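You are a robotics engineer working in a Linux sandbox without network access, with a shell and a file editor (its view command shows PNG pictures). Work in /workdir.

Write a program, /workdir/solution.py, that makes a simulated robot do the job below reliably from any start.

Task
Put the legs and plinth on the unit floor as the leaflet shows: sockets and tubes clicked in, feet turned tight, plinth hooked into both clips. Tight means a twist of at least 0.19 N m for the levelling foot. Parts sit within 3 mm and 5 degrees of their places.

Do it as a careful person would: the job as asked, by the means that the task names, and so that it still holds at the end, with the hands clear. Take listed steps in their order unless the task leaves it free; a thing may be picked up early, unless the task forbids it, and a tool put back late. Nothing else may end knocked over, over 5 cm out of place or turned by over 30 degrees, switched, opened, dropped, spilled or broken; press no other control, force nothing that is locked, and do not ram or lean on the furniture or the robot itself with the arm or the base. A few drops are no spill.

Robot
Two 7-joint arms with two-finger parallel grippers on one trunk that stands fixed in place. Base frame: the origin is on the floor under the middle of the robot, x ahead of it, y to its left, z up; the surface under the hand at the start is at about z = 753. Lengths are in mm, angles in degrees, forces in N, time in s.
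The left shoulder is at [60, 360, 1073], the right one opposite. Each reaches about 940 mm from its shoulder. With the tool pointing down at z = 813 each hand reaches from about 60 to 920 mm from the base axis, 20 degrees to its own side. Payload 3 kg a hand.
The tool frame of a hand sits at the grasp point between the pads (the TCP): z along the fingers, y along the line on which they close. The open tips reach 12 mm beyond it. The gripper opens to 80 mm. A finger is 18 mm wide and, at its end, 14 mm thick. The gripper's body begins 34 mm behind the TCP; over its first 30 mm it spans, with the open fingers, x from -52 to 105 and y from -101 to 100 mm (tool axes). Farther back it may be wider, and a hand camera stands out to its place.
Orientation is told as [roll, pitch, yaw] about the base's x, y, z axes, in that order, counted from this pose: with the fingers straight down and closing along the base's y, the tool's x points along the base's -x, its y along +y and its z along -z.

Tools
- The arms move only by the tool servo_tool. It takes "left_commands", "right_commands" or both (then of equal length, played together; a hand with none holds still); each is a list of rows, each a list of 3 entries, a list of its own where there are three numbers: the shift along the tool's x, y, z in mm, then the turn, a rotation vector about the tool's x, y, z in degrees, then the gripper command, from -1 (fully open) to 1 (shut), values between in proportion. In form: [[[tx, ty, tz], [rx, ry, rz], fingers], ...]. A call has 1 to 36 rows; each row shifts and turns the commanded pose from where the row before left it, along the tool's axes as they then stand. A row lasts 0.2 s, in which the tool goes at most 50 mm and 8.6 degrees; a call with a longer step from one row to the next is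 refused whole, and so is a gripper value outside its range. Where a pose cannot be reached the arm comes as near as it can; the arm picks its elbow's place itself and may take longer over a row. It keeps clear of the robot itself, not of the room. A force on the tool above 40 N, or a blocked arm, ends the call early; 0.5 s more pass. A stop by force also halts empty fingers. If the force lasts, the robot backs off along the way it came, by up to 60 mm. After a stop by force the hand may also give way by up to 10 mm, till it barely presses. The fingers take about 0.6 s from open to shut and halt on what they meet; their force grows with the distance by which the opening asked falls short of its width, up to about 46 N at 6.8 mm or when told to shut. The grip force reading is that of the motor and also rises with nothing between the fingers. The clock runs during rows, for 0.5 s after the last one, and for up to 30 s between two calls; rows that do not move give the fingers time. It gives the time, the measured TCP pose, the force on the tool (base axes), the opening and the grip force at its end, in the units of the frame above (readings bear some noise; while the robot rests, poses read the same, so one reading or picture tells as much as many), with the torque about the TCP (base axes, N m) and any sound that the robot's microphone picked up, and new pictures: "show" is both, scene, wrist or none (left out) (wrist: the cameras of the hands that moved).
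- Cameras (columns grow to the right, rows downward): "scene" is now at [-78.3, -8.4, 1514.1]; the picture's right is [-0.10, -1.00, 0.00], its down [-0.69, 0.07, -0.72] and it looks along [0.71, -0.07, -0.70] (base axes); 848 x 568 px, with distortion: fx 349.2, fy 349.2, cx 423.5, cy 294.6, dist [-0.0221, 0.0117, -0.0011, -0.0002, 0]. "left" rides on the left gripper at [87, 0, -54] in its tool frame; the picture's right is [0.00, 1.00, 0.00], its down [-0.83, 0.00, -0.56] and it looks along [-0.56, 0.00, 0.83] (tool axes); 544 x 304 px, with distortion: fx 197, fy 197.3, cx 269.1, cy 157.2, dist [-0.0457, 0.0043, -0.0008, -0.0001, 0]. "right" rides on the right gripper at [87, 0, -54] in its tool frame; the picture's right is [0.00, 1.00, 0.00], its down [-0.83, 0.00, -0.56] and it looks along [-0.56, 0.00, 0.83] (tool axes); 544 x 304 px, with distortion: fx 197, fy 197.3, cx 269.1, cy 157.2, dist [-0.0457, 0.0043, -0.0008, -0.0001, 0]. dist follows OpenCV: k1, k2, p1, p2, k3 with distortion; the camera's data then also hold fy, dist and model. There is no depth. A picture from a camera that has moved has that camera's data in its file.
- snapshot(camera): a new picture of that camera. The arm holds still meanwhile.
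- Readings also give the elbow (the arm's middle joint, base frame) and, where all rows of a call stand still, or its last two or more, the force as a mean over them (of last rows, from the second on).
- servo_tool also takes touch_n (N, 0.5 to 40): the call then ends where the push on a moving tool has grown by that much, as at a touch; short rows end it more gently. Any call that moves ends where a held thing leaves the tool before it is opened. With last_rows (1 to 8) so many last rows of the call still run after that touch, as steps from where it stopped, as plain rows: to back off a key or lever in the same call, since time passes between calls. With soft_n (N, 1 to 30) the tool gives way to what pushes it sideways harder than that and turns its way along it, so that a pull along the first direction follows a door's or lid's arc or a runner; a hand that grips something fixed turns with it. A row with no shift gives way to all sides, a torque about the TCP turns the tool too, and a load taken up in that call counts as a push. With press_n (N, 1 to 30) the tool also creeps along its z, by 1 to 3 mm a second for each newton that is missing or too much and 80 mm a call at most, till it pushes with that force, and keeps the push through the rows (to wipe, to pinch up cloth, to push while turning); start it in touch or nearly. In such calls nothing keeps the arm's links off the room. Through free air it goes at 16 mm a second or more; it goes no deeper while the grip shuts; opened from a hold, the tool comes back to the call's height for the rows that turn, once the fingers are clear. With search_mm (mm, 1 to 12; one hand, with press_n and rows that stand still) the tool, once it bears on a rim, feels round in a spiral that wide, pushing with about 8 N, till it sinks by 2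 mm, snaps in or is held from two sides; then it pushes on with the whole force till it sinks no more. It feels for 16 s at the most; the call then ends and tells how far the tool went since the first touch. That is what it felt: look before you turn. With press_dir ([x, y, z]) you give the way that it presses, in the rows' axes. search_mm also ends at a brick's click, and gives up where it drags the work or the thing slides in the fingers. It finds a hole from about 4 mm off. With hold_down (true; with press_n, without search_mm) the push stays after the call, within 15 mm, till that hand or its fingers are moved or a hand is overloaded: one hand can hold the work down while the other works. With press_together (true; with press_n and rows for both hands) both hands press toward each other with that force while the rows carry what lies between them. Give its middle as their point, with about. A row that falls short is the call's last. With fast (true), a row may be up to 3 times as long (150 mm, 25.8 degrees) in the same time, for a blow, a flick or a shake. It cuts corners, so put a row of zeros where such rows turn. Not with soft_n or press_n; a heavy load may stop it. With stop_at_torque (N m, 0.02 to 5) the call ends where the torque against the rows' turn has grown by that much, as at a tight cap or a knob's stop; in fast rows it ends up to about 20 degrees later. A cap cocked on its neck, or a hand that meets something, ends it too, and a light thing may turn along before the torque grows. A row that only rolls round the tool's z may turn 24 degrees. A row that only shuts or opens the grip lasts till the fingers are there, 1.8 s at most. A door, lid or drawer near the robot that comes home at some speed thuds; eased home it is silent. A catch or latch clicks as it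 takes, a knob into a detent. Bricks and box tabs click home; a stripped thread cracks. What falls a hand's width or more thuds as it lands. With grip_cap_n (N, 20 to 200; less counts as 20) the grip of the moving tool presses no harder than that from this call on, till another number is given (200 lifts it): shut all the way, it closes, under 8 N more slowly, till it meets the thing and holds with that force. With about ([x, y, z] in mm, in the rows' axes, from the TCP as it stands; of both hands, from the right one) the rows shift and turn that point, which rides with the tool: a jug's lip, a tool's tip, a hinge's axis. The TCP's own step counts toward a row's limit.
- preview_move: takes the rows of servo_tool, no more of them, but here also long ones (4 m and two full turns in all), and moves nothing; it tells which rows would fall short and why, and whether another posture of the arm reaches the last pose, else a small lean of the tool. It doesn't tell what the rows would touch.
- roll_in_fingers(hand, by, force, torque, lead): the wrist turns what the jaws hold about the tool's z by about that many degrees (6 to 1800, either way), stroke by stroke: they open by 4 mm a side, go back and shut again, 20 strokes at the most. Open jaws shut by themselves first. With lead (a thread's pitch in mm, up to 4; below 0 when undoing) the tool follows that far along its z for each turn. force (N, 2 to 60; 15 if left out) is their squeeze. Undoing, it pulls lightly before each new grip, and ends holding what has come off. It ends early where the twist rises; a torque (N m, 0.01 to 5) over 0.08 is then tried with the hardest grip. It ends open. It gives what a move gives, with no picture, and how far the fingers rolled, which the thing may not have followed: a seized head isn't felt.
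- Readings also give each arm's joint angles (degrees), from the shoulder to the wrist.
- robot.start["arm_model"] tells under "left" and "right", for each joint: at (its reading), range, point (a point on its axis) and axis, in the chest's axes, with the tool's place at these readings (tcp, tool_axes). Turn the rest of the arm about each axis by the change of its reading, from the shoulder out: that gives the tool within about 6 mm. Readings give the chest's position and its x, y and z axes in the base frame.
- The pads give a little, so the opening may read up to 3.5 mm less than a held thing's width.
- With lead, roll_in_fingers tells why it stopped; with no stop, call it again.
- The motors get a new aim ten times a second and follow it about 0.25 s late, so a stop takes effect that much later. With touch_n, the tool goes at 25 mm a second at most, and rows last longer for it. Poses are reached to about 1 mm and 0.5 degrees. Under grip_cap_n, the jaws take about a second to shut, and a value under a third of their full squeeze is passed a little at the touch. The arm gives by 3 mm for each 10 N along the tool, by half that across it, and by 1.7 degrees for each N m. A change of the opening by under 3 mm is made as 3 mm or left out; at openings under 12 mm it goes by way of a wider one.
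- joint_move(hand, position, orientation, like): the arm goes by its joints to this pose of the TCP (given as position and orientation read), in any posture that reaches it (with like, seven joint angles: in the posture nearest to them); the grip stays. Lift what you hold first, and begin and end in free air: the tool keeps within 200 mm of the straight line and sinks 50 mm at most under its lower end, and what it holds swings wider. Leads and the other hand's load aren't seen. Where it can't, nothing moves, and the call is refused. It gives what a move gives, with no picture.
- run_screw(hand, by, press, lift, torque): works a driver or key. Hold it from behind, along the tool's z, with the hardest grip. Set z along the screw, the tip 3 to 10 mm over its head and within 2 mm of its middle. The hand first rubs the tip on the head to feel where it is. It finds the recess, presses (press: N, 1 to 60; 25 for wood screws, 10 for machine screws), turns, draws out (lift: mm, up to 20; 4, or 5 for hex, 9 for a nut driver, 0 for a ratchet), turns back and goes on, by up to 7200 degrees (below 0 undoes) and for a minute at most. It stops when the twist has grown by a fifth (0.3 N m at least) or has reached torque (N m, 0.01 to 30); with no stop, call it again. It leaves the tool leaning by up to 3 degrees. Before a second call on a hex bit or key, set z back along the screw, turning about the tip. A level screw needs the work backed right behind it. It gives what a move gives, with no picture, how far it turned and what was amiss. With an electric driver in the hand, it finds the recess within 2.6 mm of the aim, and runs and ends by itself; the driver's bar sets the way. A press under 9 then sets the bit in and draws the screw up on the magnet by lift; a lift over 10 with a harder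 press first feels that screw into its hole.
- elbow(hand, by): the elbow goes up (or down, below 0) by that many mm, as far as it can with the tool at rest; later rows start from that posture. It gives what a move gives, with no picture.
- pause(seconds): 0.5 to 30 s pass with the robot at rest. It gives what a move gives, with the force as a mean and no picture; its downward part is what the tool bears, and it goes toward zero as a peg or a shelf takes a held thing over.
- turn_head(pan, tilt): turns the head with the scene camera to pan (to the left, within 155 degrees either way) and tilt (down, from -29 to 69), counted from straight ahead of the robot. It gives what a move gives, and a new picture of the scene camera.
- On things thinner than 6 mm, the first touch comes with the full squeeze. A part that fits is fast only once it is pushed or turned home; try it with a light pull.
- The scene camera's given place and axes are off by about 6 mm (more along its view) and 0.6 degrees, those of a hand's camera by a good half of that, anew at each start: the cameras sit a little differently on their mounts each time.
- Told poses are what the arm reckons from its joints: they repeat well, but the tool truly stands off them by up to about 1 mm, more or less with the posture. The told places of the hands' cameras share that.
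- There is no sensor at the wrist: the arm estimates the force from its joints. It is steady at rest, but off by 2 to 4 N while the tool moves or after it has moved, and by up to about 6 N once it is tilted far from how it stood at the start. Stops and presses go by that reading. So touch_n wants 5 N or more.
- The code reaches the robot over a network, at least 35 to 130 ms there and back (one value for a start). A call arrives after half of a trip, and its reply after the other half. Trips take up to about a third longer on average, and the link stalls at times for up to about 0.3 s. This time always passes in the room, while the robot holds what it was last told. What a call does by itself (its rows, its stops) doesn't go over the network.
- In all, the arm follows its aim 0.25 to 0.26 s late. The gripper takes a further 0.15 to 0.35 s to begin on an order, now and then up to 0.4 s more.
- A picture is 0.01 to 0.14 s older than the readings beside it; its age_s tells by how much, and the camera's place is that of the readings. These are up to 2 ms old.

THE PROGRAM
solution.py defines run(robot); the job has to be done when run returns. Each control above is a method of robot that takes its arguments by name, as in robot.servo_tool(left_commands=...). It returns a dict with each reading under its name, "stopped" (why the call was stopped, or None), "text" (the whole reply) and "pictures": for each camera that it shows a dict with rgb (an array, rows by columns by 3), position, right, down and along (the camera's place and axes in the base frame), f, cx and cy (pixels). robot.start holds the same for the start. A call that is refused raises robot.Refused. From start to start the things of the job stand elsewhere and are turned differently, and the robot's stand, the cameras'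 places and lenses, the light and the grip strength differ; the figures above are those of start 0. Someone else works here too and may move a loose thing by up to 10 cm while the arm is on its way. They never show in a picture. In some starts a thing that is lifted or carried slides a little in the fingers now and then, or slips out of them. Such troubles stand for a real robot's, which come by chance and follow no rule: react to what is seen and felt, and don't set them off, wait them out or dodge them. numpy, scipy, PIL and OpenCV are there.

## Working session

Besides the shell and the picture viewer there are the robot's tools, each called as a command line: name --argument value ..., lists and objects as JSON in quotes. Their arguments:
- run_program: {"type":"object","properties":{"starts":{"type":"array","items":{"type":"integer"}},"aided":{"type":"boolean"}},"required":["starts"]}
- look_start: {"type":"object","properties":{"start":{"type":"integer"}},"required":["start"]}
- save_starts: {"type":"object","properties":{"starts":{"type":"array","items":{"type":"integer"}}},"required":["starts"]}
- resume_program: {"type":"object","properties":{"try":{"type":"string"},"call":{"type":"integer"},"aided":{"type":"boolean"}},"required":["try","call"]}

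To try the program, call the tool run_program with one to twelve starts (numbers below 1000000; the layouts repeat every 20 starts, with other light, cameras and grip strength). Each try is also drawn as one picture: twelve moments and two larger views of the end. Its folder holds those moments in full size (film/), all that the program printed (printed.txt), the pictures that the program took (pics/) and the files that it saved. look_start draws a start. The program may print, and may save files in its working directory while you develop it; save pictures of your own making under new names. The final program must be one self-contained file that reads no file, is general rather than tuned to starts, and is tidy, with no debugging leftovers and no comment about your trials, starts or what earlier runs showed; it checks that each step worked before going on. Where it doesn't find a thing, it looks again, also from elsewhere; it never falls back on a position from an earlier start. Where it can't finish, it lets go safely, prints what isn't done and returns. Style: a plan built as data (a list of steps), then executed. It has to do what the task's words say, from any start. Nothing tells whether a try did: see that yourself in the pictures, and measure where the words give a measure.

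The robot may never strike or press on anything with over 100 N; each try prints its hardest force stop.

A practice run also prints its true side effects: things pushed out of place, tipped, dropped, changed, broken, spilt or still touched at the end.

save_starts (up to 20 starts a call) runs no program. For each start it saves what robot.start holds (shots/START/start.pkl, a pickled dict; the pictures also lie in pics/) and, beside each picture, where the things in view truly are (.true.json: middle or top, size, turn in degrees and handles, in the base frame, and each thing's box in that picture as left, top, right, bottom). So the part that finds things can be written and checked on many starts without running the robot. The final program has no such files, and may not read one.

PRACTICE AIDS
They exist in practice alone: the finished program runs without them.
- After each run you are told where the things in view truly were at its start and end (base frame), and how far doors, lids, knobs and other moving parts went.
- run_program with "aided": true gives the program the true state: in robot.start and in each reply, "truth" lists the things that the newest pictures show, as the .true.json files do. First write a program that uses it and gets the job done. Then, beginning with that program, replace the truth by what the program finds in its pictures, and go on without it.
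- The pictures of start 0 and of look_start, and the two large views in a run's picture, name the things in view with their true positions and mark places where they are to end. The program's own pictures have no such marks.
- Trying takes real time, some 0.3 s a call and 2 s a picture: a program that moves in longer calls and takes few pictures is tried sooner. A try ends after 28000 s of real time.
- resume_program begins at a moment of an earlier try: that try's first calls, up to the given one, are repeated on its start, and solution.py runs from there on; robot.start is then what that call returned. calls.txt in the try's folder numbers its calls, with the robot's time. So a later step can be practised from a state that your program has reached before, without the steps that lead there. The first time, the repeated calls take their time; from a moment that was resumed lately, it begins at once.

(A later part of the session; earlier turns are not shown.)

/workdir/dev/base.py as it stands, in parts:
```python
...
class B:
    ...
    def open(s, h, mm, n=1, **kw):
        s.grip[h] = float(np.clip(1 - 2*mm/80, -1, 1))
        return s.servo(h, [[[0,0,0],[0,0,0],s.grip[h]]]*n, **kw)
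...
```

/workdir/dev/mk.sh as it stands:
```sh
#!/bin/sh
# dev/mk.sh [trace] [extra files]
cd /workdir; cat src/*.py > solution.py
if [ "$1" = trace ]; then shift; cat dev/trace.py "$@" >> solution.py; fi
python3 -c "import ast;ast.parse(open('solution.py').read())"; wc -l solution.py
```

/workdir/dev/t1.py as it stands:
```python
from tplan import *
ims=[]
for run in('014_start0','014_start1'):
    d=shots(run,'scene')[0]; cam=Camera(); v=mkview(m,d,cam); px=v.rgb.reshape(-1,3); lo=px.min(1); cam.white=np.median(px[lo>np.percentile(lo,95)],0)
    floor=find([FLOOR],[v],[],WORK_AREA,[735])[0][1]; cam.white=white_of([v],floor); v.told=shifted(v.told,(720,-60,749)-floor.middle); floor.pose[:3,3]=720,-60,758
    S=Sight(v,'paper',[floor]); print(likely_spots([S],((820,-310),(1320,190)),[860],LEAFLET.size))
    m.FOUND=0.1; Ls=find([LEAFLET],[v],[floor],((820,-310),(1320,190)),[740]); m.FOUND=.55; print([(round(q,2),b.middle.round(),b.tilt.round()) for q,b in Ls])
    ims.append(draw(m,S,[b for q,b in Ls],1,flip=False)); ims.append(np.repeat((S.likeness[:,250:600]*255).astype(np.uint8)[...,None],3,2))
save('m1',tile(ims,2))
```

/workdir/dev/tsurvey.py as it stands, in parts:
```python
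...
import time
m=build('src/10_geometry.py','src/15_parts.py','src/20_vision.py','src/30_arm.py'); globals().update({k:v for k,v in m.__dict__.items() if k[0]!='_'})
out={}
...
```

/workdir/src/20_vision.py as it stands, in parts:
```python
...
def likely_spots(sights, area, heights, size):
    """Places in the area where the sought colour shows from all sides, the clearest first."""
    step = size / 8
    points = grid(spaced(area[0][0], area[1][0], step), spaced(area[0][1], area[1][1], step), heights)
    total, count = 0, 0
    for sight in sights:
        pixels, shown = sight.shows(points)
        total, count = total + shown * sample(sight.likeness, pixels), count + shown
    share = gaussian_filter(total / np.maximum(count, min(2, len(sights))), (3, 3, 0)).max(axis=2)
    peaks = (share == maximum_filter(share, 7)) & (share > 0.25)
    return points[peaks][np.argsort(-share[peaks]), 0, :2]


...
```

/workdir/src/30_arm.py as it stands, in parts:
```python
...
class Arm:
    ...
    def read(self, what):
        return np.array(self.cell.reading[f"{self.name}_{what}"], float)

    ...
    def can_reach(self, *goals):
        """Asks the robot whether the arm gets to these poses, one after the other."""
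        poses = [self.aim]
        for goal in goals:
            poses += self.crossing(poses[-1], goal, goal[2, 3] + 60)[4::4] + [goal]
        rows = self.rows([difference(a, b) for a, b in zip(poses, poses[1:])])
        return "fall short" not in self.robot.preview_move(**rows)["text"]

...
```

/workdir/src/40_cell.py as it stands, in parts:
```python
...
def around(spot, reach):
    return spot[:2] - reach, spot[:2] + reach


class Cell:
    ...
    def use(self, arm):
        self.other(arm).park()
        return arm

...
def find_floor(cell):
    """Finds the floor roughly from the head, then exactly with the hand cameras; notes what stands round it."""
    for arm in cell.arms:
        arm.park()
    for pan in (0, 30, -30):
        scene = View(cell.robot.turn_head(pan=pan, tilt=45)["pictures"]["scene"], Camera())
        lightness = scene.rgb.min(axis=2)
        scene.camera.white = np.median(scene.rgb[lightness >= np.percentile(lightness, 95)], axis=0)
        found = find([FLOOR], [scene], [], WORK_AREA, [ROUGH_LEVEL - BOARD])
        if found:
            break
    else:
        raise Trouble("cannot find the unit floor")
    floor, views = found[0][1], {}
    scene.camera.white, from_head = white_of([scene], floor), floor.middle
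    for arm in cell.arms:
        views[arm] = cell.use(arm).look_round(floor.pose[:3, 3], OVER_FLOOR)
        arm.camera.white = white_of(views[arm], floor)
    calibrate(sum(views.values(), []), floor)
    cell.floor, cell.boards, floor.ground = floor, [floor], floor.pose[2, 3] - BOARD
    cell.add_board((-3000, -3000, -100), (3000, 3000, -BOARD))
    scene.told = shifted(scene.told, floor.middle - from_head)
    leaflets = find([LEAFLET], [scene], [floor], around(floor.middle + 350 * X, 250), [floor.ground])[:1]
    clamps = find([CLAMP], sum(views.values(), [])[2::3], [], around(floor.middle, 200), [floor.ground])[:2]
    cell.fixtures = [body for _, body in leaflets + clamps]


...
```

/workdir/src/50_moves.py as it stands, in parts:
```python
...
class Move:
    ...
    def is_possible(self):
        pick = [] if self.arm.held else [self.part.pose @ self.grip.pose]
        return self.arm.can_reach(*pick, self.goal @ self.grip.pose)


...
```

View /workdir/pics/m1.png

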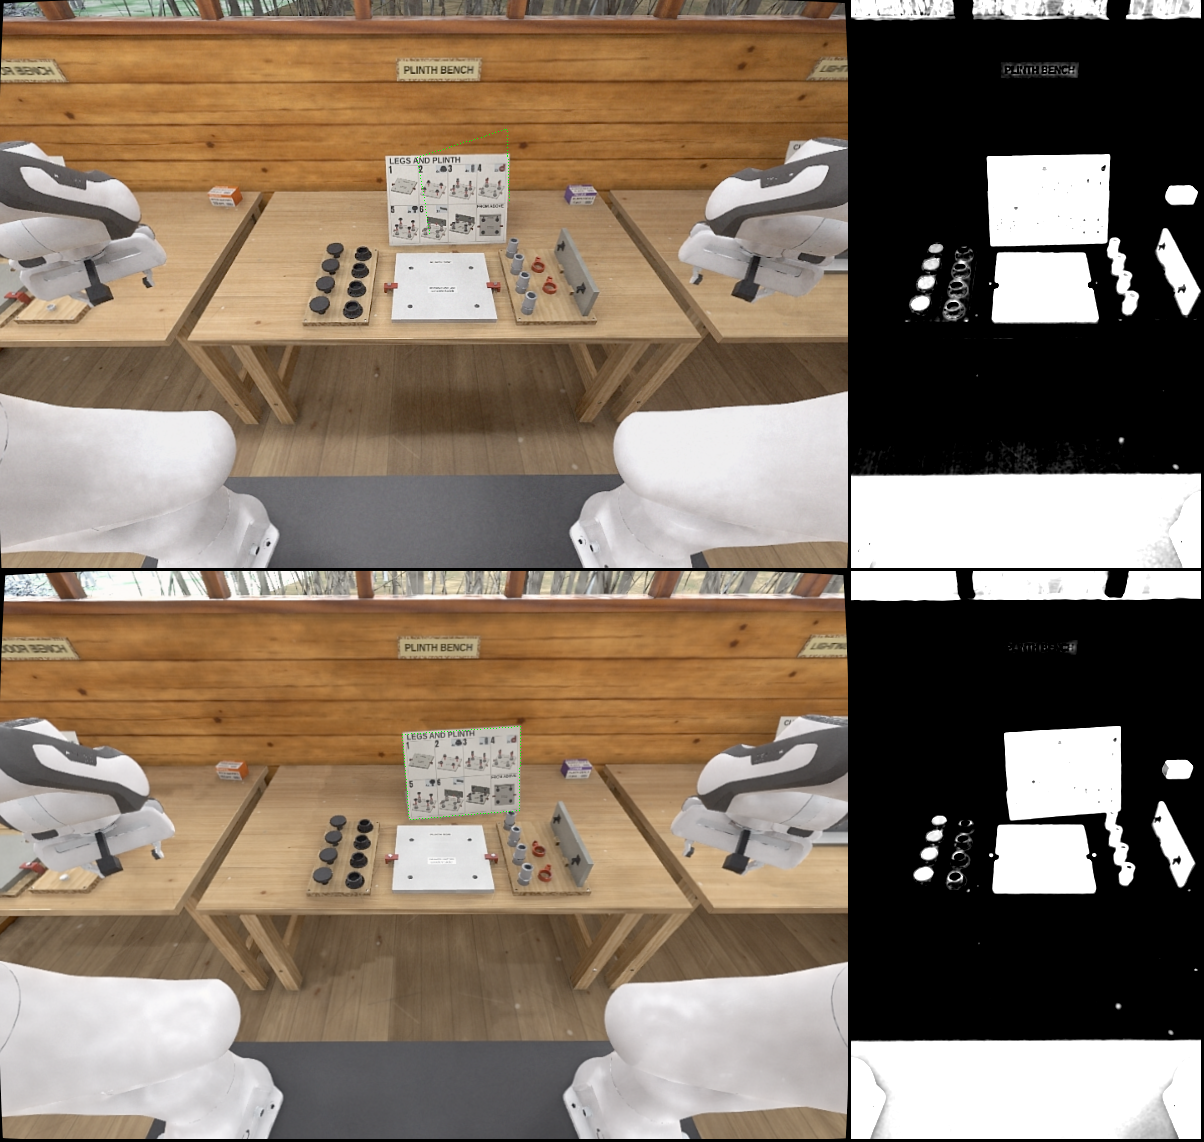

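```bash
cd /workdir && cat > dev/ed.py <<'E'
def sub(p,*pairs):
    p='/workdir/'+p; s=open(p).read()
    for a,b in pairs:
        assert s.count(a)==1,(p,a,s.count(a)); s=s.replace(a,b)
    open(p,'w').write(s)
def between(p,a,b,new):
    p='/workdir/'+p; s=open(p).read(); i=s.index(a); j=s.index(b,i) if b else len(s)
    open(p,'w').write(s[:i]+new+s[j:])
E
cd dev && python3 - <<'E'
from ed import *
sub('src/20_vision.py',("(3, 3, 0)).max(axis=2)",'(3, 3, 0), mode="constant").max(axis=2)'))
sub('src/50_moves.py',("return self.arm.can_reach(*pick,","return self.arm.cell.use(self.arm).can_reach(*pick,"))
sub('src/40_cell.py',("around(floor.middle + 350 * X, 250)","around(floor.middle + 300 * X, 350)"))
E
sed -i 's/((820,-310),(1320,190))/((670,-410),(1370,290))/g' t1.py; python3 t1.py; cd ..; dev/mk.sh trace
```

```text
[[1115.45  -91.82]]
[(np.float64(0.9), array([987., -87., 886.]), np.float64(29.0))]
[[1115.45 -155.45]]
[(np.float64(0.87), array([ 998., -149.,  886.]), np.float64(29.0))]
1384 solution.py
```

run_program --starts '[0,1]' --aided true

```text
start 0: the program ran to its end; ended at 432 s after 223 calls; force stops 0; side effects: none; picture: runs/015_start0/film.png
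truly, at the start (base frame, mm): plinth clip middle [699.0, -390.0, 766.0], turned -103.0 degrees; plinth clip middle [797.0, -378.0, 766.0], turned -102.0 degrees; plinth board middle [725.0, -451.0, 807.0], turned -180.0 degrees; leg socket middle [600.0, 202.0, 765.0], turned -90.0 degrees; leg tube middle [600.0, -300.0, 785.0], turned -90.0 degrees; levelling foot middle [600.0, 292.0, 769.0], turned -90.0 degrees; leg socket middle [685.0, 202.0, 765.0], turned -90.0 degrees; leg tube middle [685.0, -300.0, 785.0], turned -90.0 degrees; levelling foot middle [685.0, 292.0, 769.0], turned -90.0 degrees; leg socket middle [770.0, 202.0, 765.0], turned -90.0 degrees; leg tube middle [770.0, -300.0, 785.0], turned -90.0 degrees; levelling foot middle [770.0, 292.0, 769.0], turned -90.0 degrees; leg socket middle [855.0, 202.0, 765.0], turned -90.0 degrees; leg tube middle [855.0, -300.0, 785.0], turned -90.0 degrees; levelling foot middle [855.0, 292.0, 769.0], turned -90.0 degrees
truly, at the end (base frame, mm): plinth clip middle [699.0, -390.0, 766.0], turned -103.0 degrees; plinth clip middle [804.0, 44.0, 808.0], turned -70.0 degrees; plinth board middle [725.0, -451.0, 807.0], turned -180.0 degrees; leg socket middle [792.0, -158.0, 765.0], turned -119.0 degrees; leg tube middle [792.0, -158.0, 801.0], turned -80.0 degrees; levelling foot middle [600.0, 292.0, 769.0], turned -90.0 degrees; leg socket middle [620.0, -158.0, 765.0], turned -119.0 degrees; leg tube middle [620.0, -159.0, 802.0], turned -89.0 degrees; levelling foot middle [685.0, 292.0, 769.0], turned -90.0 degrees; leg socket middle [620.0, 38.0, 765.0], turned -105.0 degrees; leg tube middle [620.0, 38.0, 801.0], turned -69.0 degrees; levelling foot middle [770.0, 292.0, 769.0], turned -90.0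 degrees; leg socket middle [792.0, 38.0, 765.0], turned -104.0 degrees; leg tube middle [792.0, 39.0, 802.0], turned -60.0 degrees; levelling foot middle [855.0, 292.0, 769.0], turned -90.0 degrees
#214 Trying to slip a clip onto the front right tube: there is no way to take a clip to its place.
#217 Trying to slip a clip onto the front right tube: there is no way to take a clip to its place.
#219 Trying to slip a clip onto the front right tube: there is no way to take a clip to its place.
#221 Trying to slip a clip onto the front right tube: there is no way to take a clip to its place.
#222 Trying to slip a clip onto the front right tube: there is no way to take a clip to its place.
#223 Not done: slip a clip onto the front right tube; set the front right foot into its tube; turn the front right foot tight; set the back right foot into its tube; turn the back right foot tight; set the

start 1: the program ran to its end; ended at 1234 s after 710 calls; force stops 0; side effects: none; picture: runs/015_start1/film.png
truly, at the start (base frame, mm): plinth clip middle [629.0, -373.0, 766.0], turned -119.0 degrees; plinth clip middle [736.0, -373.0, 766.0], turned -84.0 degrees; plinth board middle [725.0, -451.0, 807.0], turned -180.0 degrees; leg socket middle [600.0, 202.0, 765.0], turned -90.0 degrees; leg tube middle [600.0, -300.0, 785.0], turned -90.0 degrees; levelling foot middle [600.0, 292.0, 769.0], turned -90.0 degrees; leg socket middle [685.0, 202.0, 765.0], turned -90.0 degrees; leg tube middle [685.0, -300.0, 785.0], turned -90.0 degrees; levelling foot middle [685.0, 292.0, 769.0], turned -90.0 degrees; leg socket middle [770.0, 202.0, 765.0], turned -90.0 degrees; leg tube middle [770.0, -300.0, 785.0], turned -90.0 degrees; levelling foot middle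 [770.0, 292.0, 769.0], turned -90.0 degrees; leg socket middle [855.0, 202.0, 765.0], turned -90.0 degrees; leg tube middle [855.0, -300.0, 785.0], turned -90.0 degrees; levelling foot middle [855.0, 292.0, 769.0], turned -90.0 degrees
truly, at the end (base frame, mm): plinth clip middle [805.0, 38.0, 809.0], turned -89.0 degrees; plinth clip middle [804.0, -158.0, 808.0], turned -89.0 degrees; plinth board middle [841.0, -59.0, 807.0], turned -90.0 degrees; leg socket middle [792.0, -158.0, 765.0], turned -118.0 degrees; leg tube middle [792.0, -158.0, 801.0], turned -119.0 degrees; levelling foot middle [792.0, -158.0, 835.0], turned -55.0 degrees; leg socket middle [620.0, -158.0, 765.0], turned 121.0 degrees; leg tube middle [620.0, -158.0, 801.0], turned 168.0 degrees; levelling foot middle [620.0, -158.0, 835.0], turned 113.0 degrees; leg socket middle [620.0, 38.0, 766.0], turned 136.0 degrees; leg tube middle [621.0, 39.0, 802.0], turned 174.0 degrees; levelling foot middle [621.0, 39.0, 836.0], turned 127.0 degrees; leg socket middle [792.0, 38.0, 766.0], turned -128.0 degrees; leg tube middle [793.0, 38.0, 802.0], turned -86.0 degrees; levelling foot middle [793.0, 39.0, 836.0], turned -143.0 degrees
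#125 Trying to click in the front right tube: the right arm was stopped on its way (stopped in row 3 (right hand): the held thing left the tool; the commanded pose is now the measured one).
#127 Trying to click in the front right tube: the tube slipped out of the right hand.
#273 Trying to set the front right foot into its tube: the foot is not in its place.
#302 Trying to set the front right foot into its tube: the foot did not go into its tube.
#310 Trying to set the front right foot into its tube: the foot did not go into its tube.
#710 Done: sockets and tubes clicked in, feet tight, plinth hooked into both clips.
```

```bash
cd /workdir && cat > dev/lg.sh <<'E'
#!/bin/sh
# lg.sh RUN FROM TO : log between two patterns without call lines
sed -n "/$2/,/$3/p" /workdir/runs/$1/log.txt | grep -v "^  #" | sed 's/MATCH //; s/measure_grip/grip/; s/ ttilt/ tt/; s/^ *//' | cut -c1-${4:-190}
E
chmod +x dev/lg.sh; dev/lg.sh 015_start1 "STEP click in the front right socket" "STEP turn the front right"
```

```text
STEP click in the front right socket # 59
MOVE fit 0.0s ('right', 'socket [599.8, 201.6, 767.3] tilt 0 yaw 0.1 ERR [-0.2, -0.4, 2.3] tt 0', [0.0, 0.0, 25.0], 'pitch', 10, 'twists', [1, 1], 'spare', [55, 75])
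measure take socket [601.1, 203.5, 767.3] tilt 0 yaw -0.2 ERR [1.1, 1.5, 2.3] tt 0 q 0.87
grip offer socket [789.5, -157.6, 823.0] tilt 2 yaw -29.3 ERR [0.5, 0.4, 2.0] tt 0 q 0.85
grip offer socket [790.6, -157.2, 822.4] tilt 0 yaw -31.2 ERR [1.6, 0.8, 1.4] tt 0 q 0.84
measure offer hole [790.8, -157.8, 760.2] tilt 0 yaw -0.3 q 0.76
measure leave socket [792.1, -156.8, 768.0] tilt 0 yaw -28.8 ERR [1.1, 1.2, 2.0] tt 2 q 0.87
STEP click in the back right socket # 74
MOVE fit 0.0s ('left', 'socket [685.5, 201.2, 767.3] tilt 0 yaw 0.3 ERR [0.5, -0.8, 2.3] tt 0', [0.0, 0.0, 25.0], 'pitch', 0, 'twists', [0, 3], 'spare', [156, 41])
measure take socket [685.7, 200.5, 767.3] tilt 0 yaw -0.2 ERR [0.7, -1.5, 2.3] tt 0 q 0.85
grip offer socket [617.0, -156.5, 825.5] tilt 0 yaw -29.1 ERR [-0.0, -0.5, 3.5] tt 0 q 0.84
grip offer socket [617.1, -156.5, 825.4] tilt 0 yaw -30.2 ERR [0.1, -0.5, 3.4] tt 0 q 0.84
measure offer hole [620.4, -158.8, 760.2] tilt 0 yaw -0.3 q 0.71
measure leave socket [620.3, -158.9, 769.1] tilt 0 yaw -30.0 ERR [0.3, -0.9, 3.1] tt 1 q 0.88
STEP click in the back left socket # 91
MOVE fit 0.0s ('left', 'socket [771.2, 200.5, 767.3] tilt 0 yaw -3.5 ERR [1.2, -1.5, 2.3] tt 0', [0.0, 0.0, 25.0], 'pitch', 0, 'twists', [6, 1], 'spare', [73, 156])
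measure take socket [770.9, 200.4, 767.3] tilt 0 yaw -3.5 ERR [0.9, -1.6, 2.3] tt 0 q 0.84
grip offer socket [619.1, 38.2, 822.9] tilt 1 yaw -15.3 ERR [-0.9, -0.8, 3.9] tt 0 q 0.84
grip offer socket [619.3, 38.2, 822.8] tilt 0 yaw -15.1 ERR [-0.7, -0.8, 3.8] tt 0 q 0.84
measure offer hole [620.2, 37.1, 760.2] tilt 0 yaw -0.3 q 0.69
measure leave socket [619.6, 37.1, 768.3] tilt 0 yaw -15.7 ERR [-0.4, -0.9, 3.3] tt 0 q 0.88
STEP click in the front left socket # 104
MOVE fit 0.0s ('left', 'socket [857.0, 200.0, 767.3] tilt 0 yaw 1.4 ERR [2.0, -2.0, 2.3] tt 0', [0.0, 0.0, 25.0], 'pitch', 10, 'twists', [2, 7], 'spare', [22, 35])
measure take socket [855.5, 200.5, 767.3] tilt 0 yaw 0.6 ERR [0.5, -1.5, 2.3] tt 0 q 0.81
grip offer socket [791.7, 37.9, 825.1] tilt 1 yaw -13.4 ERR [-0.3, -1.1, 4.1] tt 1 q 0.85
grip offer socket [792.1, 37.6, 824.9] tilt 0 yaw -15.5 ERR [0.1, -1.4, 3.9] tt 1 q 0.85
measure offer hole [791.9, 37.4, 760.2] tilt 0 yaw -0.3 q 0.76
measure leave socket [791.4, 37.0, 768.4] tilt 0 yaw -16.0 ERR [-0.6, -1.0, 3.4] tt 0 q 0.86
STEP click in the front right tube # 117
MOVE fit 0.0s ('right', 'tube [599.5, -298.1, 787.3] tilt 0 yaw -4.5 ERR [-0.5, 1.9, 2.3] tt 0', [0.0, 0.0, 61.0], 'pitch', 0, 'twists', [-4, 1], 'spare', [261, 47])
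measure take tube [600.3, -299.3, 787.3] tilt 0 yaw -5.7 ERR [0.3, 0.7, 2.3] tt 0 q 0.75
TROUBLE Trying to click in the front right tube: the right arm was stopped on its way (stopped in row 3 (right hand): the held thing left the tool; the commanded pose is now the measured one
TROUBLE Trying to click in the front right tube: the tube slipped out of the right hand.
FIND ['tube'] 1 2.1s
tube [599.6, -298.6, 787.3] tilt 0 yaw 4.7 ERR [-0.4, 1.4, 2.3] tt 0 q 0.79 g 760
FIND ['tube'] 1 0.1s
tube [599.4, -299.1, 787.3] tilt 0 yaw -1.6 ERR [-0.6, 0.9, 2.3] tt 0 q 0.79 g 760
MOVE fit 0.0s ('right', 'tube [599.4, -299.1, 787.3] tilt 0 yaw -1.6 ERR [-0.6, 0.9, 2.3] tt 0', [0.0, 0.0, 61.0], 'pitch', 0, 'twists', [-7, 1], 'spare', [261, 47])
measure take tube [600.9, -298.9, 787.3] tilt 0 yaw 1.3 ERR [0.9, 1.1, 2.3] tt 0 q 0.69
grip offer tube [791.8, -157.1, 839.5] tilt 0 yaw -1.1 ERR [1.8, 0.9, 1.5] tt 0 q 0.77
grip offer tube [792.2, -157.0, 839.3] tilt 0 yaw -1.7 ERR [2.2, 1.0, 1.3] tt 0 q 0.76
measure offer socket [793.1, -156.9, 767.3] tilt 0 yaw -28.8 ERR [2.1, 1.1, 1.3] tt 2 q 0.84
measure leave tube [794.4, -156.4, 803.0] tilt 0 yaw 0.9 ERR [1.4, 0.6, 1.0] tt 2 q 0.78
STEP click in the back right tube # 159
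MOVE fit 0.0s ('right', 'tube [684.5, -299.0, 787.3] tilt 0 yaw 14.6 ERR [-0.5, 1.0, 2.3] tt 0', [0.0, 0.0, 61.0], 'pitch', 0, 'twists', [6, 5], 'spare', [177, 211])
measure take tube [684.4, -299.3, 787.3] tilt 0 yaw 14.3 ERR [-0.6, 0.7, 2.3] tt 0 q 0.74
grip offer tube [620.7, -156.1, 838.4] tilt 0 yaw 29.6 ERR [1.7, 0.9, 1.4] tt 0 q 0.74
grip offer tube [620.6, -156.2, 838.5] tilt 0 yaw 29.5 ERR [1.6, 0.8, 1.5] tt 0 q 0.74
measure offer socket [621.4, -156.9, 767.3] tilt 0 yaw -30.0 ERR [1.4, 1.1, 1.3] tt 1 q 0.85
measure leave tube [620.4, -157.0, 802.7] tilt 0 yaw 30.8 ERR [0.4, 1.0, 1.7] tt 0 q 0.81
STEP click in the back left tube # 175
MOVE fit 0.0s ('right', 'tube [768.6, -298.6, 787.3] tilt 0 yaw -3.6 ERR [-1.4, 1.4, 2.3] tt 0', [0.0, 0.0, 61.0], 'pitch', 0, 'twists', [-6, 6], 'spare', [93, 118])
measure take tube [770.0, -299.5, 787.3] tilt 0 yaw -9.2 ERR [-0.0, 0.5, 2.3] tt 0 q 0.75
grip offer tube [623.0, 41.6, 837.3] tilt 1 yaw 10.2 ERR [2.0, 1.6, 1.3] tt 0 q 0.81
grip offer tube [622.6, 41.4, 837.5] tilt 0 yaw 14.6 ERR [1.6, 1.4, 1.5] tt 0 q 0.76
measure offer socket [621.1, 39.5, 767.3] tilt 0 yaw -15.7 ERR [1.1, 1.5, 2.3] tt 0 q 0.85
measure leave tube [620.5, 39.1, 802.4] tilt 0 yaw 14.3 ERR [0.5, 1.1, 1.4] tt 0 q 0.73
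STEP click in the front left tube # 192
MOVE fit 0.0s ('right', 'tube [854.6, -298.3, 787.3] tilt 0 yaw 0.4 ERR [-0.4, 1.7, 2.3] tt 0', [0.0, 0.0, 61.0], 'pitch', 10, 'twists', [4, -1], 'spare', [41, 6])
measure take tube [853.9, -299.3, 787.3] tilt 0 yaw 1.6 ERR [-1.1, 0.7, 2.3] tt 0 q 0.65
grip offer tube [794.1, 40.2, 839.6] tilt 1 yaw 30.5 ERR [2.1, 1.2, 1.6] tt 0 q 0.76
grip offer tube [793.9, 40.1, 839.6] tilt 0 yaw 30.7 ERR [1.9, 1.1, 1.6] tt 0 q 0.77
measure offer socket [792.7, 39.0, 767.3] tilt 0 yaw -16.0 ERR [0.7, 1.0, 2.3] tt 0 q 0.86
measure leave tube [793.3, 39.5, 802.9] tilt 0 yaw 31.3 ERR [0.3, 0.5, 0.9] tt 1 q 0.78
STEP slip a clip onto the front left tube # 205
MOVE fit 0.0s ('right', 'clip [628.4, -371.4, 768.3] tilt 0 yaw -29.0 ERR [-0.6, 1.6, 2.3] tt 0 tyaw -29.0', [0.0, 0.0, 17.0], 'pitch', 15, 'twists', [51, 27], 'spare', [272, 16])
measure take clip [627.8, -372.2, 768.3] tilt 0 yaw -28.6 ERR [-1.2, 0.8, 2.3] tt 0 tyaw -29.0 q 0.81
grip offer clip [809.6, 42.7, 861.0] tilt 2 yaw 16.8 ERR [4.6, -0.3, -0.0] tt 4 tyaw 20.0 q 0.74
grip offer clip [813.1, 42.8, 859.7] tilt 0 yaw 17.3 ERR [8.1, -0.2, -1.3] tt 4 tyaw 20.0 q 0.69
measure offer tube [791.8, 39.3, 803.3] tilt 0 yaw 31.3 ERR [-1.2, 0.3, 1.3] tt 1 q 0.71
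measure leave clip [803.5, 43.1, 810.1] tilt 0 yaw 20.5 ERR [-0.5, 0.1, 2.1] tt 0 tyaw 23.0 q 0.75
STEP slip a clip onto the front right tube # 221
MOVE rest [737. -62. 760.] 0 0.3s ('right', 'clip [735.1, -371.6, 768.3] tilt 0 yaw 5.3 ERR [-0.9, 1.4, 2.3] tt 0 tyaw 6.0', [-18.0, 0.0, 17.0], 'pitch', 0, 'twists', [83, 99], 'spare', [156
measure take clip [735.2, -372.4, 768.3] tilt 0 yaw 5.8 ERR [-0.8, 0.6, 2.3] tt 0 tyaw 6.0 q 0.85
MOVE fit 0.0s ('right', 'clip [749.0, -59.7, 768.1] tilt 0 yaw 14.5 ERR [-55.0, -102.7, -39.9] tt 0 tyaw 23.0', [0.0, 0.0, 17.0], 'pitch', 0, 'twists', [24, 11], 'spare', [62, 47])
measure take clip [748.6, -57.6, 768.1] tilt 0 yaw 18.4 ERR [0.6, 0.4, 2.1] tt 0 tyaw 19.0 q 0.87
grip offer clip [805.4, -152.7, 863.7] tilt 1 yaw 19.3 ERR [1.4, 0.3, 1.7] tt 0 tyaw 19.0 q 0.76
grip offer clip [804.7, -152.7, 864.2] tilt 0 yaw 19.1 ERR [0.7, 0.3, 2.2] tt 0 tyaw 19.0 q 0.74
measure offer tube [793.3, -156.3, 803.3] tilt 0 yaw 0.9 ERR [0.3, 0.7, 1.3] tt 2 q 0.71
measure leave clip [802.2, -153.9, 810.1] tilt 0 yaw 19.4 ERR [0.2, 0.1, 1.1] tt 1 tyaw 20.0 q 0.67
STEP set the front right foot into its tube # 250
MOVE fit 0.0s ('right', 'foot [600.1, 292.1, 771.8] tilt 0 yaw -1.4 ERR [0.1, 0.1, 2.8] tt 0', [0.0, 0.0, 50.0], 'pitch', 20, 'twists', [8, 1], 'spare', [16, 112])
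measure take foot [599.9, 292.4, 771.8] tilt 0 yaw 2.3 ERR [-0.1, 0.4, 2.8] tt 0 q 0.73
grip offer foot [787.0, -157.4, 882.9] tilt 2 yaw -31.9 ERR [-3.0, -0.4, 2.9] tt 0 q 0.72
grip offer foot [791.5, -156.3, 881.6] tilt 0 yaw -32.2 ERR [1.5, 0.7, 1.6] tt 0 q 0.69
measure offer tube [789.1, -157.4, 803.3] tilt 0 yaw 0.9 ERR [-1.9, 0.6, 1.3] tt 1 q 0.51
measure leave foot [783.7, -160.7, 851.5] tilt 0 yaw -30.8 ERR [-2.3, -0.7, 2.5] tt 4 q 0.64
measure leave foot [784.5, -159.7, 850.8] tilt 0 yaw -26.5 ERR [-1.5, 0.3, 1.8] tt 4 q 0.78
TROUBLE Trying to set the front right foot into its tube: the foot is not in its place.
FIND ['foot'] 1 0.9s
foot [785.1, -159.0, 850.1] tilt 3 yaw -109.9 ERR [-0.9, 1.0, 1.1] tt 4 q 0.81 g 760
FIND ['foot'] 1 0.1s
foot [784.9, -158.4, 850.3] tilt 4 yaw -92.1 ERR [-1.1, 1.6, 1.3] tt 4 q 0.84 g 760
MOVE fit 0.0s ('right', 'foot [784.9, -158.4, 850.3] tilt 4 yaw -92.1 ERR [-1.1, 1.6, 1.3] tt 4', [0.0, 0.0, 50.0], 'pitch', 0, 'twists', [1, 1], 'spare', [59, 49])
measure take foot [786.1, -158.8, 850.3] tilt 4 yaw -94.3 ERR [0.1, 1.2, 1.3] tt 4 q 0.78
grip offer foot [798.6, -155.3, 878.5] tilt 10 yaw -95.1 ERR [7.6, 3.7, -2.5] tt 4 q 0.58
measure offer tube [796.0, -153.4, 803.3] tilt 0 yaw 0.9 ERR [3.0, 7.6, -31.7] tt 4 q 0.27
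TROUBLE Trying to set the front right foot into its tube: the foot did not go into its tube.
MOVE fit 0.0s ('right', 'foot [784.2, -154.4, 910.0] tilt 0 yaw -91.0 ERR [-6.8, 4.6, 29.0] tt 4', [1.0, -4.0, 55.0], 'pitch', 10, 'twists', [-3, 40], 'spare', [19, 27])
grip offer foot [789.3, -155.9, 884.4] tilt 1 yaw -138.9 ERR [5.3, -0.9, -2.6] tt 6 q 0.61
grip offer foot [790.1, -156.1, 883.6] tilt 0 yaw -136.8 ERR [6.1, -1.1, -3.4] tt 6 q 0.62
measure offer tube [787.3, -159.3, 803.3] tilt 0 yaw 0.9 ERR [8.3, -5.3, -37.7] tt 6 q 0.30
TROUBLE Trying to set the front right foot into its tube: the foot did not go into its tube.
MOVE fit 0.0s ('right', 'foot [795.5, -154.2, 910.1] tilt 0 yaw -135.8 ERR [11.5, 0.8, 23.1] tt 6', [2.0, -2.0, 55.0], 'pitch', 9, 'twists', [40, 38], 'spare', [17, 27])
grip offer foot [784.6, -155.1, 888.0] tilt 8 yaw -130.8 ERR [0.6, 0.9, 2.0] tt 6 q 0.57
measure offer tube [797.8, -157.3, 803.3] tilt 0 yaw 0.9 ERR [18.8, -2.3, -37.7] tt 6 q 0.34
measure leave foot [791.6, -157.4, 849.1] tilt 0 yaw -134.7 ERR [0.6, 0.6, 0.1] tt 0 q 0.80
STEP turn the front right foot tight # 320
```

```bash
cd /workdir && dev/lg.sh 015_start1 "STEP turn the front right" "Done" 150 | grep -v "take\|MOVE"; dev/lg.sh 015_start0 "STEP slip a clip onto the front right" "TROUBLE"; grep -c preview runs/015_start0/log.txt
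```

```text
STEP turn the front right foot tight # 320
STROKE front right 285 12 felt 0.11 turned 284.73
STROKE front right 285 12 felt -0.03 turned 569.71
STROKE front right 285 12 felt -0.02 turned 854.61
STROKE front right 285 12 felt 0.09 turned 1139.34
STROKE front right 270.66 12 felt 0.1 turned 1410.01
eye_heading tighten clip [803.6, -154.2, 810.3] tilt 0 yaw 7.7 ERR [-1.4, 2.8, 1.3] tt 1 tyaw 8.0 q 0.73
STROKE front right 285 25 felt 0.04 turned 1694.81
eye_heading tighten clip [781.2, -162.2, 810.3] tilt 0 yaw -143.4 ERR [-23.8, -4.2, 2.3] tt 0 tyaw 2.0 q 0.61
eye_heading tighten clip [803.7, -154.8, 810.3] tilt 0 yaw 1.4 ERR [-1.3, 3.2, 2.3] tt 0 tyaw 2.0 q 0.77
STROKE front right 1.71 25 felt -0.04 turned 1696.24
eye_heading tighten clip [804.2, -155.1, 810.3] tilt 0 yaw 2.1 ERR [-0.8, 2.9, 2.3] tt 0 tyaw 2.0 q 0.72
STROKE front right 2.48 25 felt 0.09 turned 1698.6
eye_heading tighten clip [804.0, -154.7, 810.3] tilt 0 yaw 0.8 ERR [-1.0, 3.3, 2.3] tt 0 tyaw 1.0 q 0.74
measure tighten foot [790.9, -154.4, 836.5] tilt 0 yaw -134.7 ERR [-1.1, 3.6, 1.5] tt 0 q 0.77
STEP set the back right foot into its tube # 392
grip offer foot [620.0, -157.3, 882.7] tilt 1 yaw -39.8 ERR [1.0, -2.3, 1.7] tt 1 q 0.67
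grip offer foot [619.4, -156.7, 883.3] tilt 0 yaw -47.4 ERR [0.4, -1.7, 2.3] tt 1 q 0.68
measure offer tube [619.8, -158.2, 803.3] tilt 0 yaw 30.8 ERR [-0.2, -0.2, 2.3] tt 0 q 0.74
measure leave foot [619.4, -158.9, 850.0] tilt 0 yaw -46.7 ERR [-0.6, -0.9, 3.0] tt 0 q 0.78
STEP turn the back right foot tight # 409
STROKE back right 285 12 felt -0.1 turned 285.06
STROKE back right 285 12 felt -0.06 turned 569.6
STROKE back right 285 12 felt 0.16 turned 854.71
STROKE back right 285 12 felt 0.1 turned 1139.8
STROKE back right 270.2 12 felt -0.17 turned 1410.07
STROKE back right 30 25 felt 0.27 turned 1439.67
STROKE back right 30 25 felt 0.46 turned 1469.27
STROKE back right 30 25 felt 0.15 turned 1498.19
STROKE back right 30 25 felt 0.51 turned 1527.6
STROKE back right 30 25 felt 0.43 turned 1557.32
measure tighten foot [618.6, -157.4, 836.1] tilt 0 yaw -46.7 ERR [-1.4, 0.6, 1.1] tt 0 q 0.75
STEP set the back left foot into its tube # 489
grip offer foot [618.1, 38.6, 883.0] tilt 2 yaw -31.5 ERR [-0.9, -0.4, 4.0] tt 1 q 0.67
grip offer foot [619.5, 37.8, 882.0] tilt 0 yaw -32.2 ERR [0.5, -1.2, 3.0] tt 1 q 0.69
measure offer tube [619.6, 37.3, 803.3] tilt 0 yaw 14.3 ERR [-0.4, -0.7, 2.3] tt 0 q 0.76
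measure leave foot [619.2, 36.8, 849.5] tilt 0 yaw -31.5 ERR [-0.8, -1.2, 2.5] tt 0 q 0.79
STEP turn the back left foot tight # 503
STROKE back left 285 12 felt 0.05 turned 284.7
STROKE back left 285 12 felt 0.12 turned 569.8
STROKE back left 285 12 felt 0.08 turned 854.47
STROKE back left 285 12 felt 0.21 turned 1139.41
STROKE back left 270.59 12 felt 0.0 turned 1410.2
STROKE back left 30 25 felt 0.12 turned 1439.62
STROKE back left 30 25 felt 0.15 turned 1469.24
STROKE back left 30 25 felt 0.24 turned 1498.89
STROKE back left 30 25 felt 0.35 turned 1528.25
STROKE back left 30 25 felt 0.13 turned 1557.61
measure tighten foot [624.4, 37.9, 838.5] tilt 0 yaw -31.5 ERR [3.4, -1.1, 2.5] tt 1 q 0.80
STEP set the front left foot into its tube # 582
grip offer foot [792.9, 36.4, 882.4] tilt 1 yaw -22.3 ERR [1.9, -2.6, 2.4] tt 2 q 0.71
grip offer foot [790.8, 38.3, 883.5] tilt 0 yaw -31.9 ERR [-0.2, -0.7, 3.5] tt 2 q 0.61
measure offer tube [791.4, 37.7, 803.3] tilt 0 yaw 31.3 ERR [-0.6, -0.3, 2.3] tt 0 q 0.66
measure leave foot [789.9, 36.7, 850.3] tilt 0 yaw -32.5 ERR [-1.1, -1.3, 3.3] tt 1 q 0.73
STEP turn the front left foot tight # 596
STROKE front left 285 12 felt -0.01 turned 284.73
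STROKE front left 285 12 felt 0.15 turned 569.55
STROKE front left 285 12 felt 0.09 turned 854.36
STROKE front left 285 12 felt -0.05 turned 1139.27
STROKE front left 270.73 12 felt 0.16 turned 1410.18
eye_heading tighten clip [804.8, 41.3, 810.3] tilt 0 yaw 18.3 ERR [0.8, -0.7, 2.3] tt 1 tyaw 19.0 q 0.77
STROKE front left 18.62 25 felt 0.07 turned 1428.06
eye_heading tighten clip [805.7, 41.4, 810.3] tilt 0 yaw 16.8 ERR [1.7, -0.6, 2.3] tt 0 tyaw 18.0 q 0.75
STROKE front left 17.19 25 felt 0.27 turned 1445.0
eye_heading tighten clip [806.3, 40.9, 810.3] tilt 0 yaw 14.0 ERR [1.3, -0.1, 2.3] tt 1 tyaw 14.0 q 0.79
STROKE front left 14.34 25 felt 0.41 turned 1459.04
eye_heading tighten clip [806.7, 38.8, 810.3] tilt 0 yaw 4.2 ERR [1.7, -0.2, 2.3] tt 1 tyaw 4.0 q 0.78
STROKE front left 4.5 25 felt 0.23 turned 1462.78
eye_heading tighten clip [783.7, 31.1, 810.3] tilt 0 yaw -145.4 ERR [-21.3, -6.9, 1.3] tt 1 tyaw 0.0 q 0.65
eye_heading tighten clip [806.8, 37.1, 810.3] tilt 0 yaw -0.7 ERR [1.8, -0.9, 1.3] tt 1 tyaw 0.0 q 0.80
measure tighten foot [795.0, 36.5, 837.9] tilt 0 yaw -32.5 ERR [2.0, -2.5, 1.9] tt 1 q 0.79
STEP hook the plinth into both clips # 677
grip hook_plinth plinth [842.9, -55.8, 833.8] tilt 0 yaw -0.6 ERR [0.9, -0.8, 1.8] tt 0 tyaw 0.0 q 0.67
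measure leave plinth [842.5, -56.4, 808.3] tilt 0 yaw -0.3 ERR [1.5, 2.6, 1.3] tt 0 tyaw 0.0 q 0.63
TROUBLE Done: sockets and tubes clicked in, feet tight, plinth hooked into both clips.
STEP slip a clip onto the front right tube # 214
MOVE None 0.6s None
TROUBLE Trying to slip a clip onto the front right tube: there is no way to take a clip to its place.
0
```

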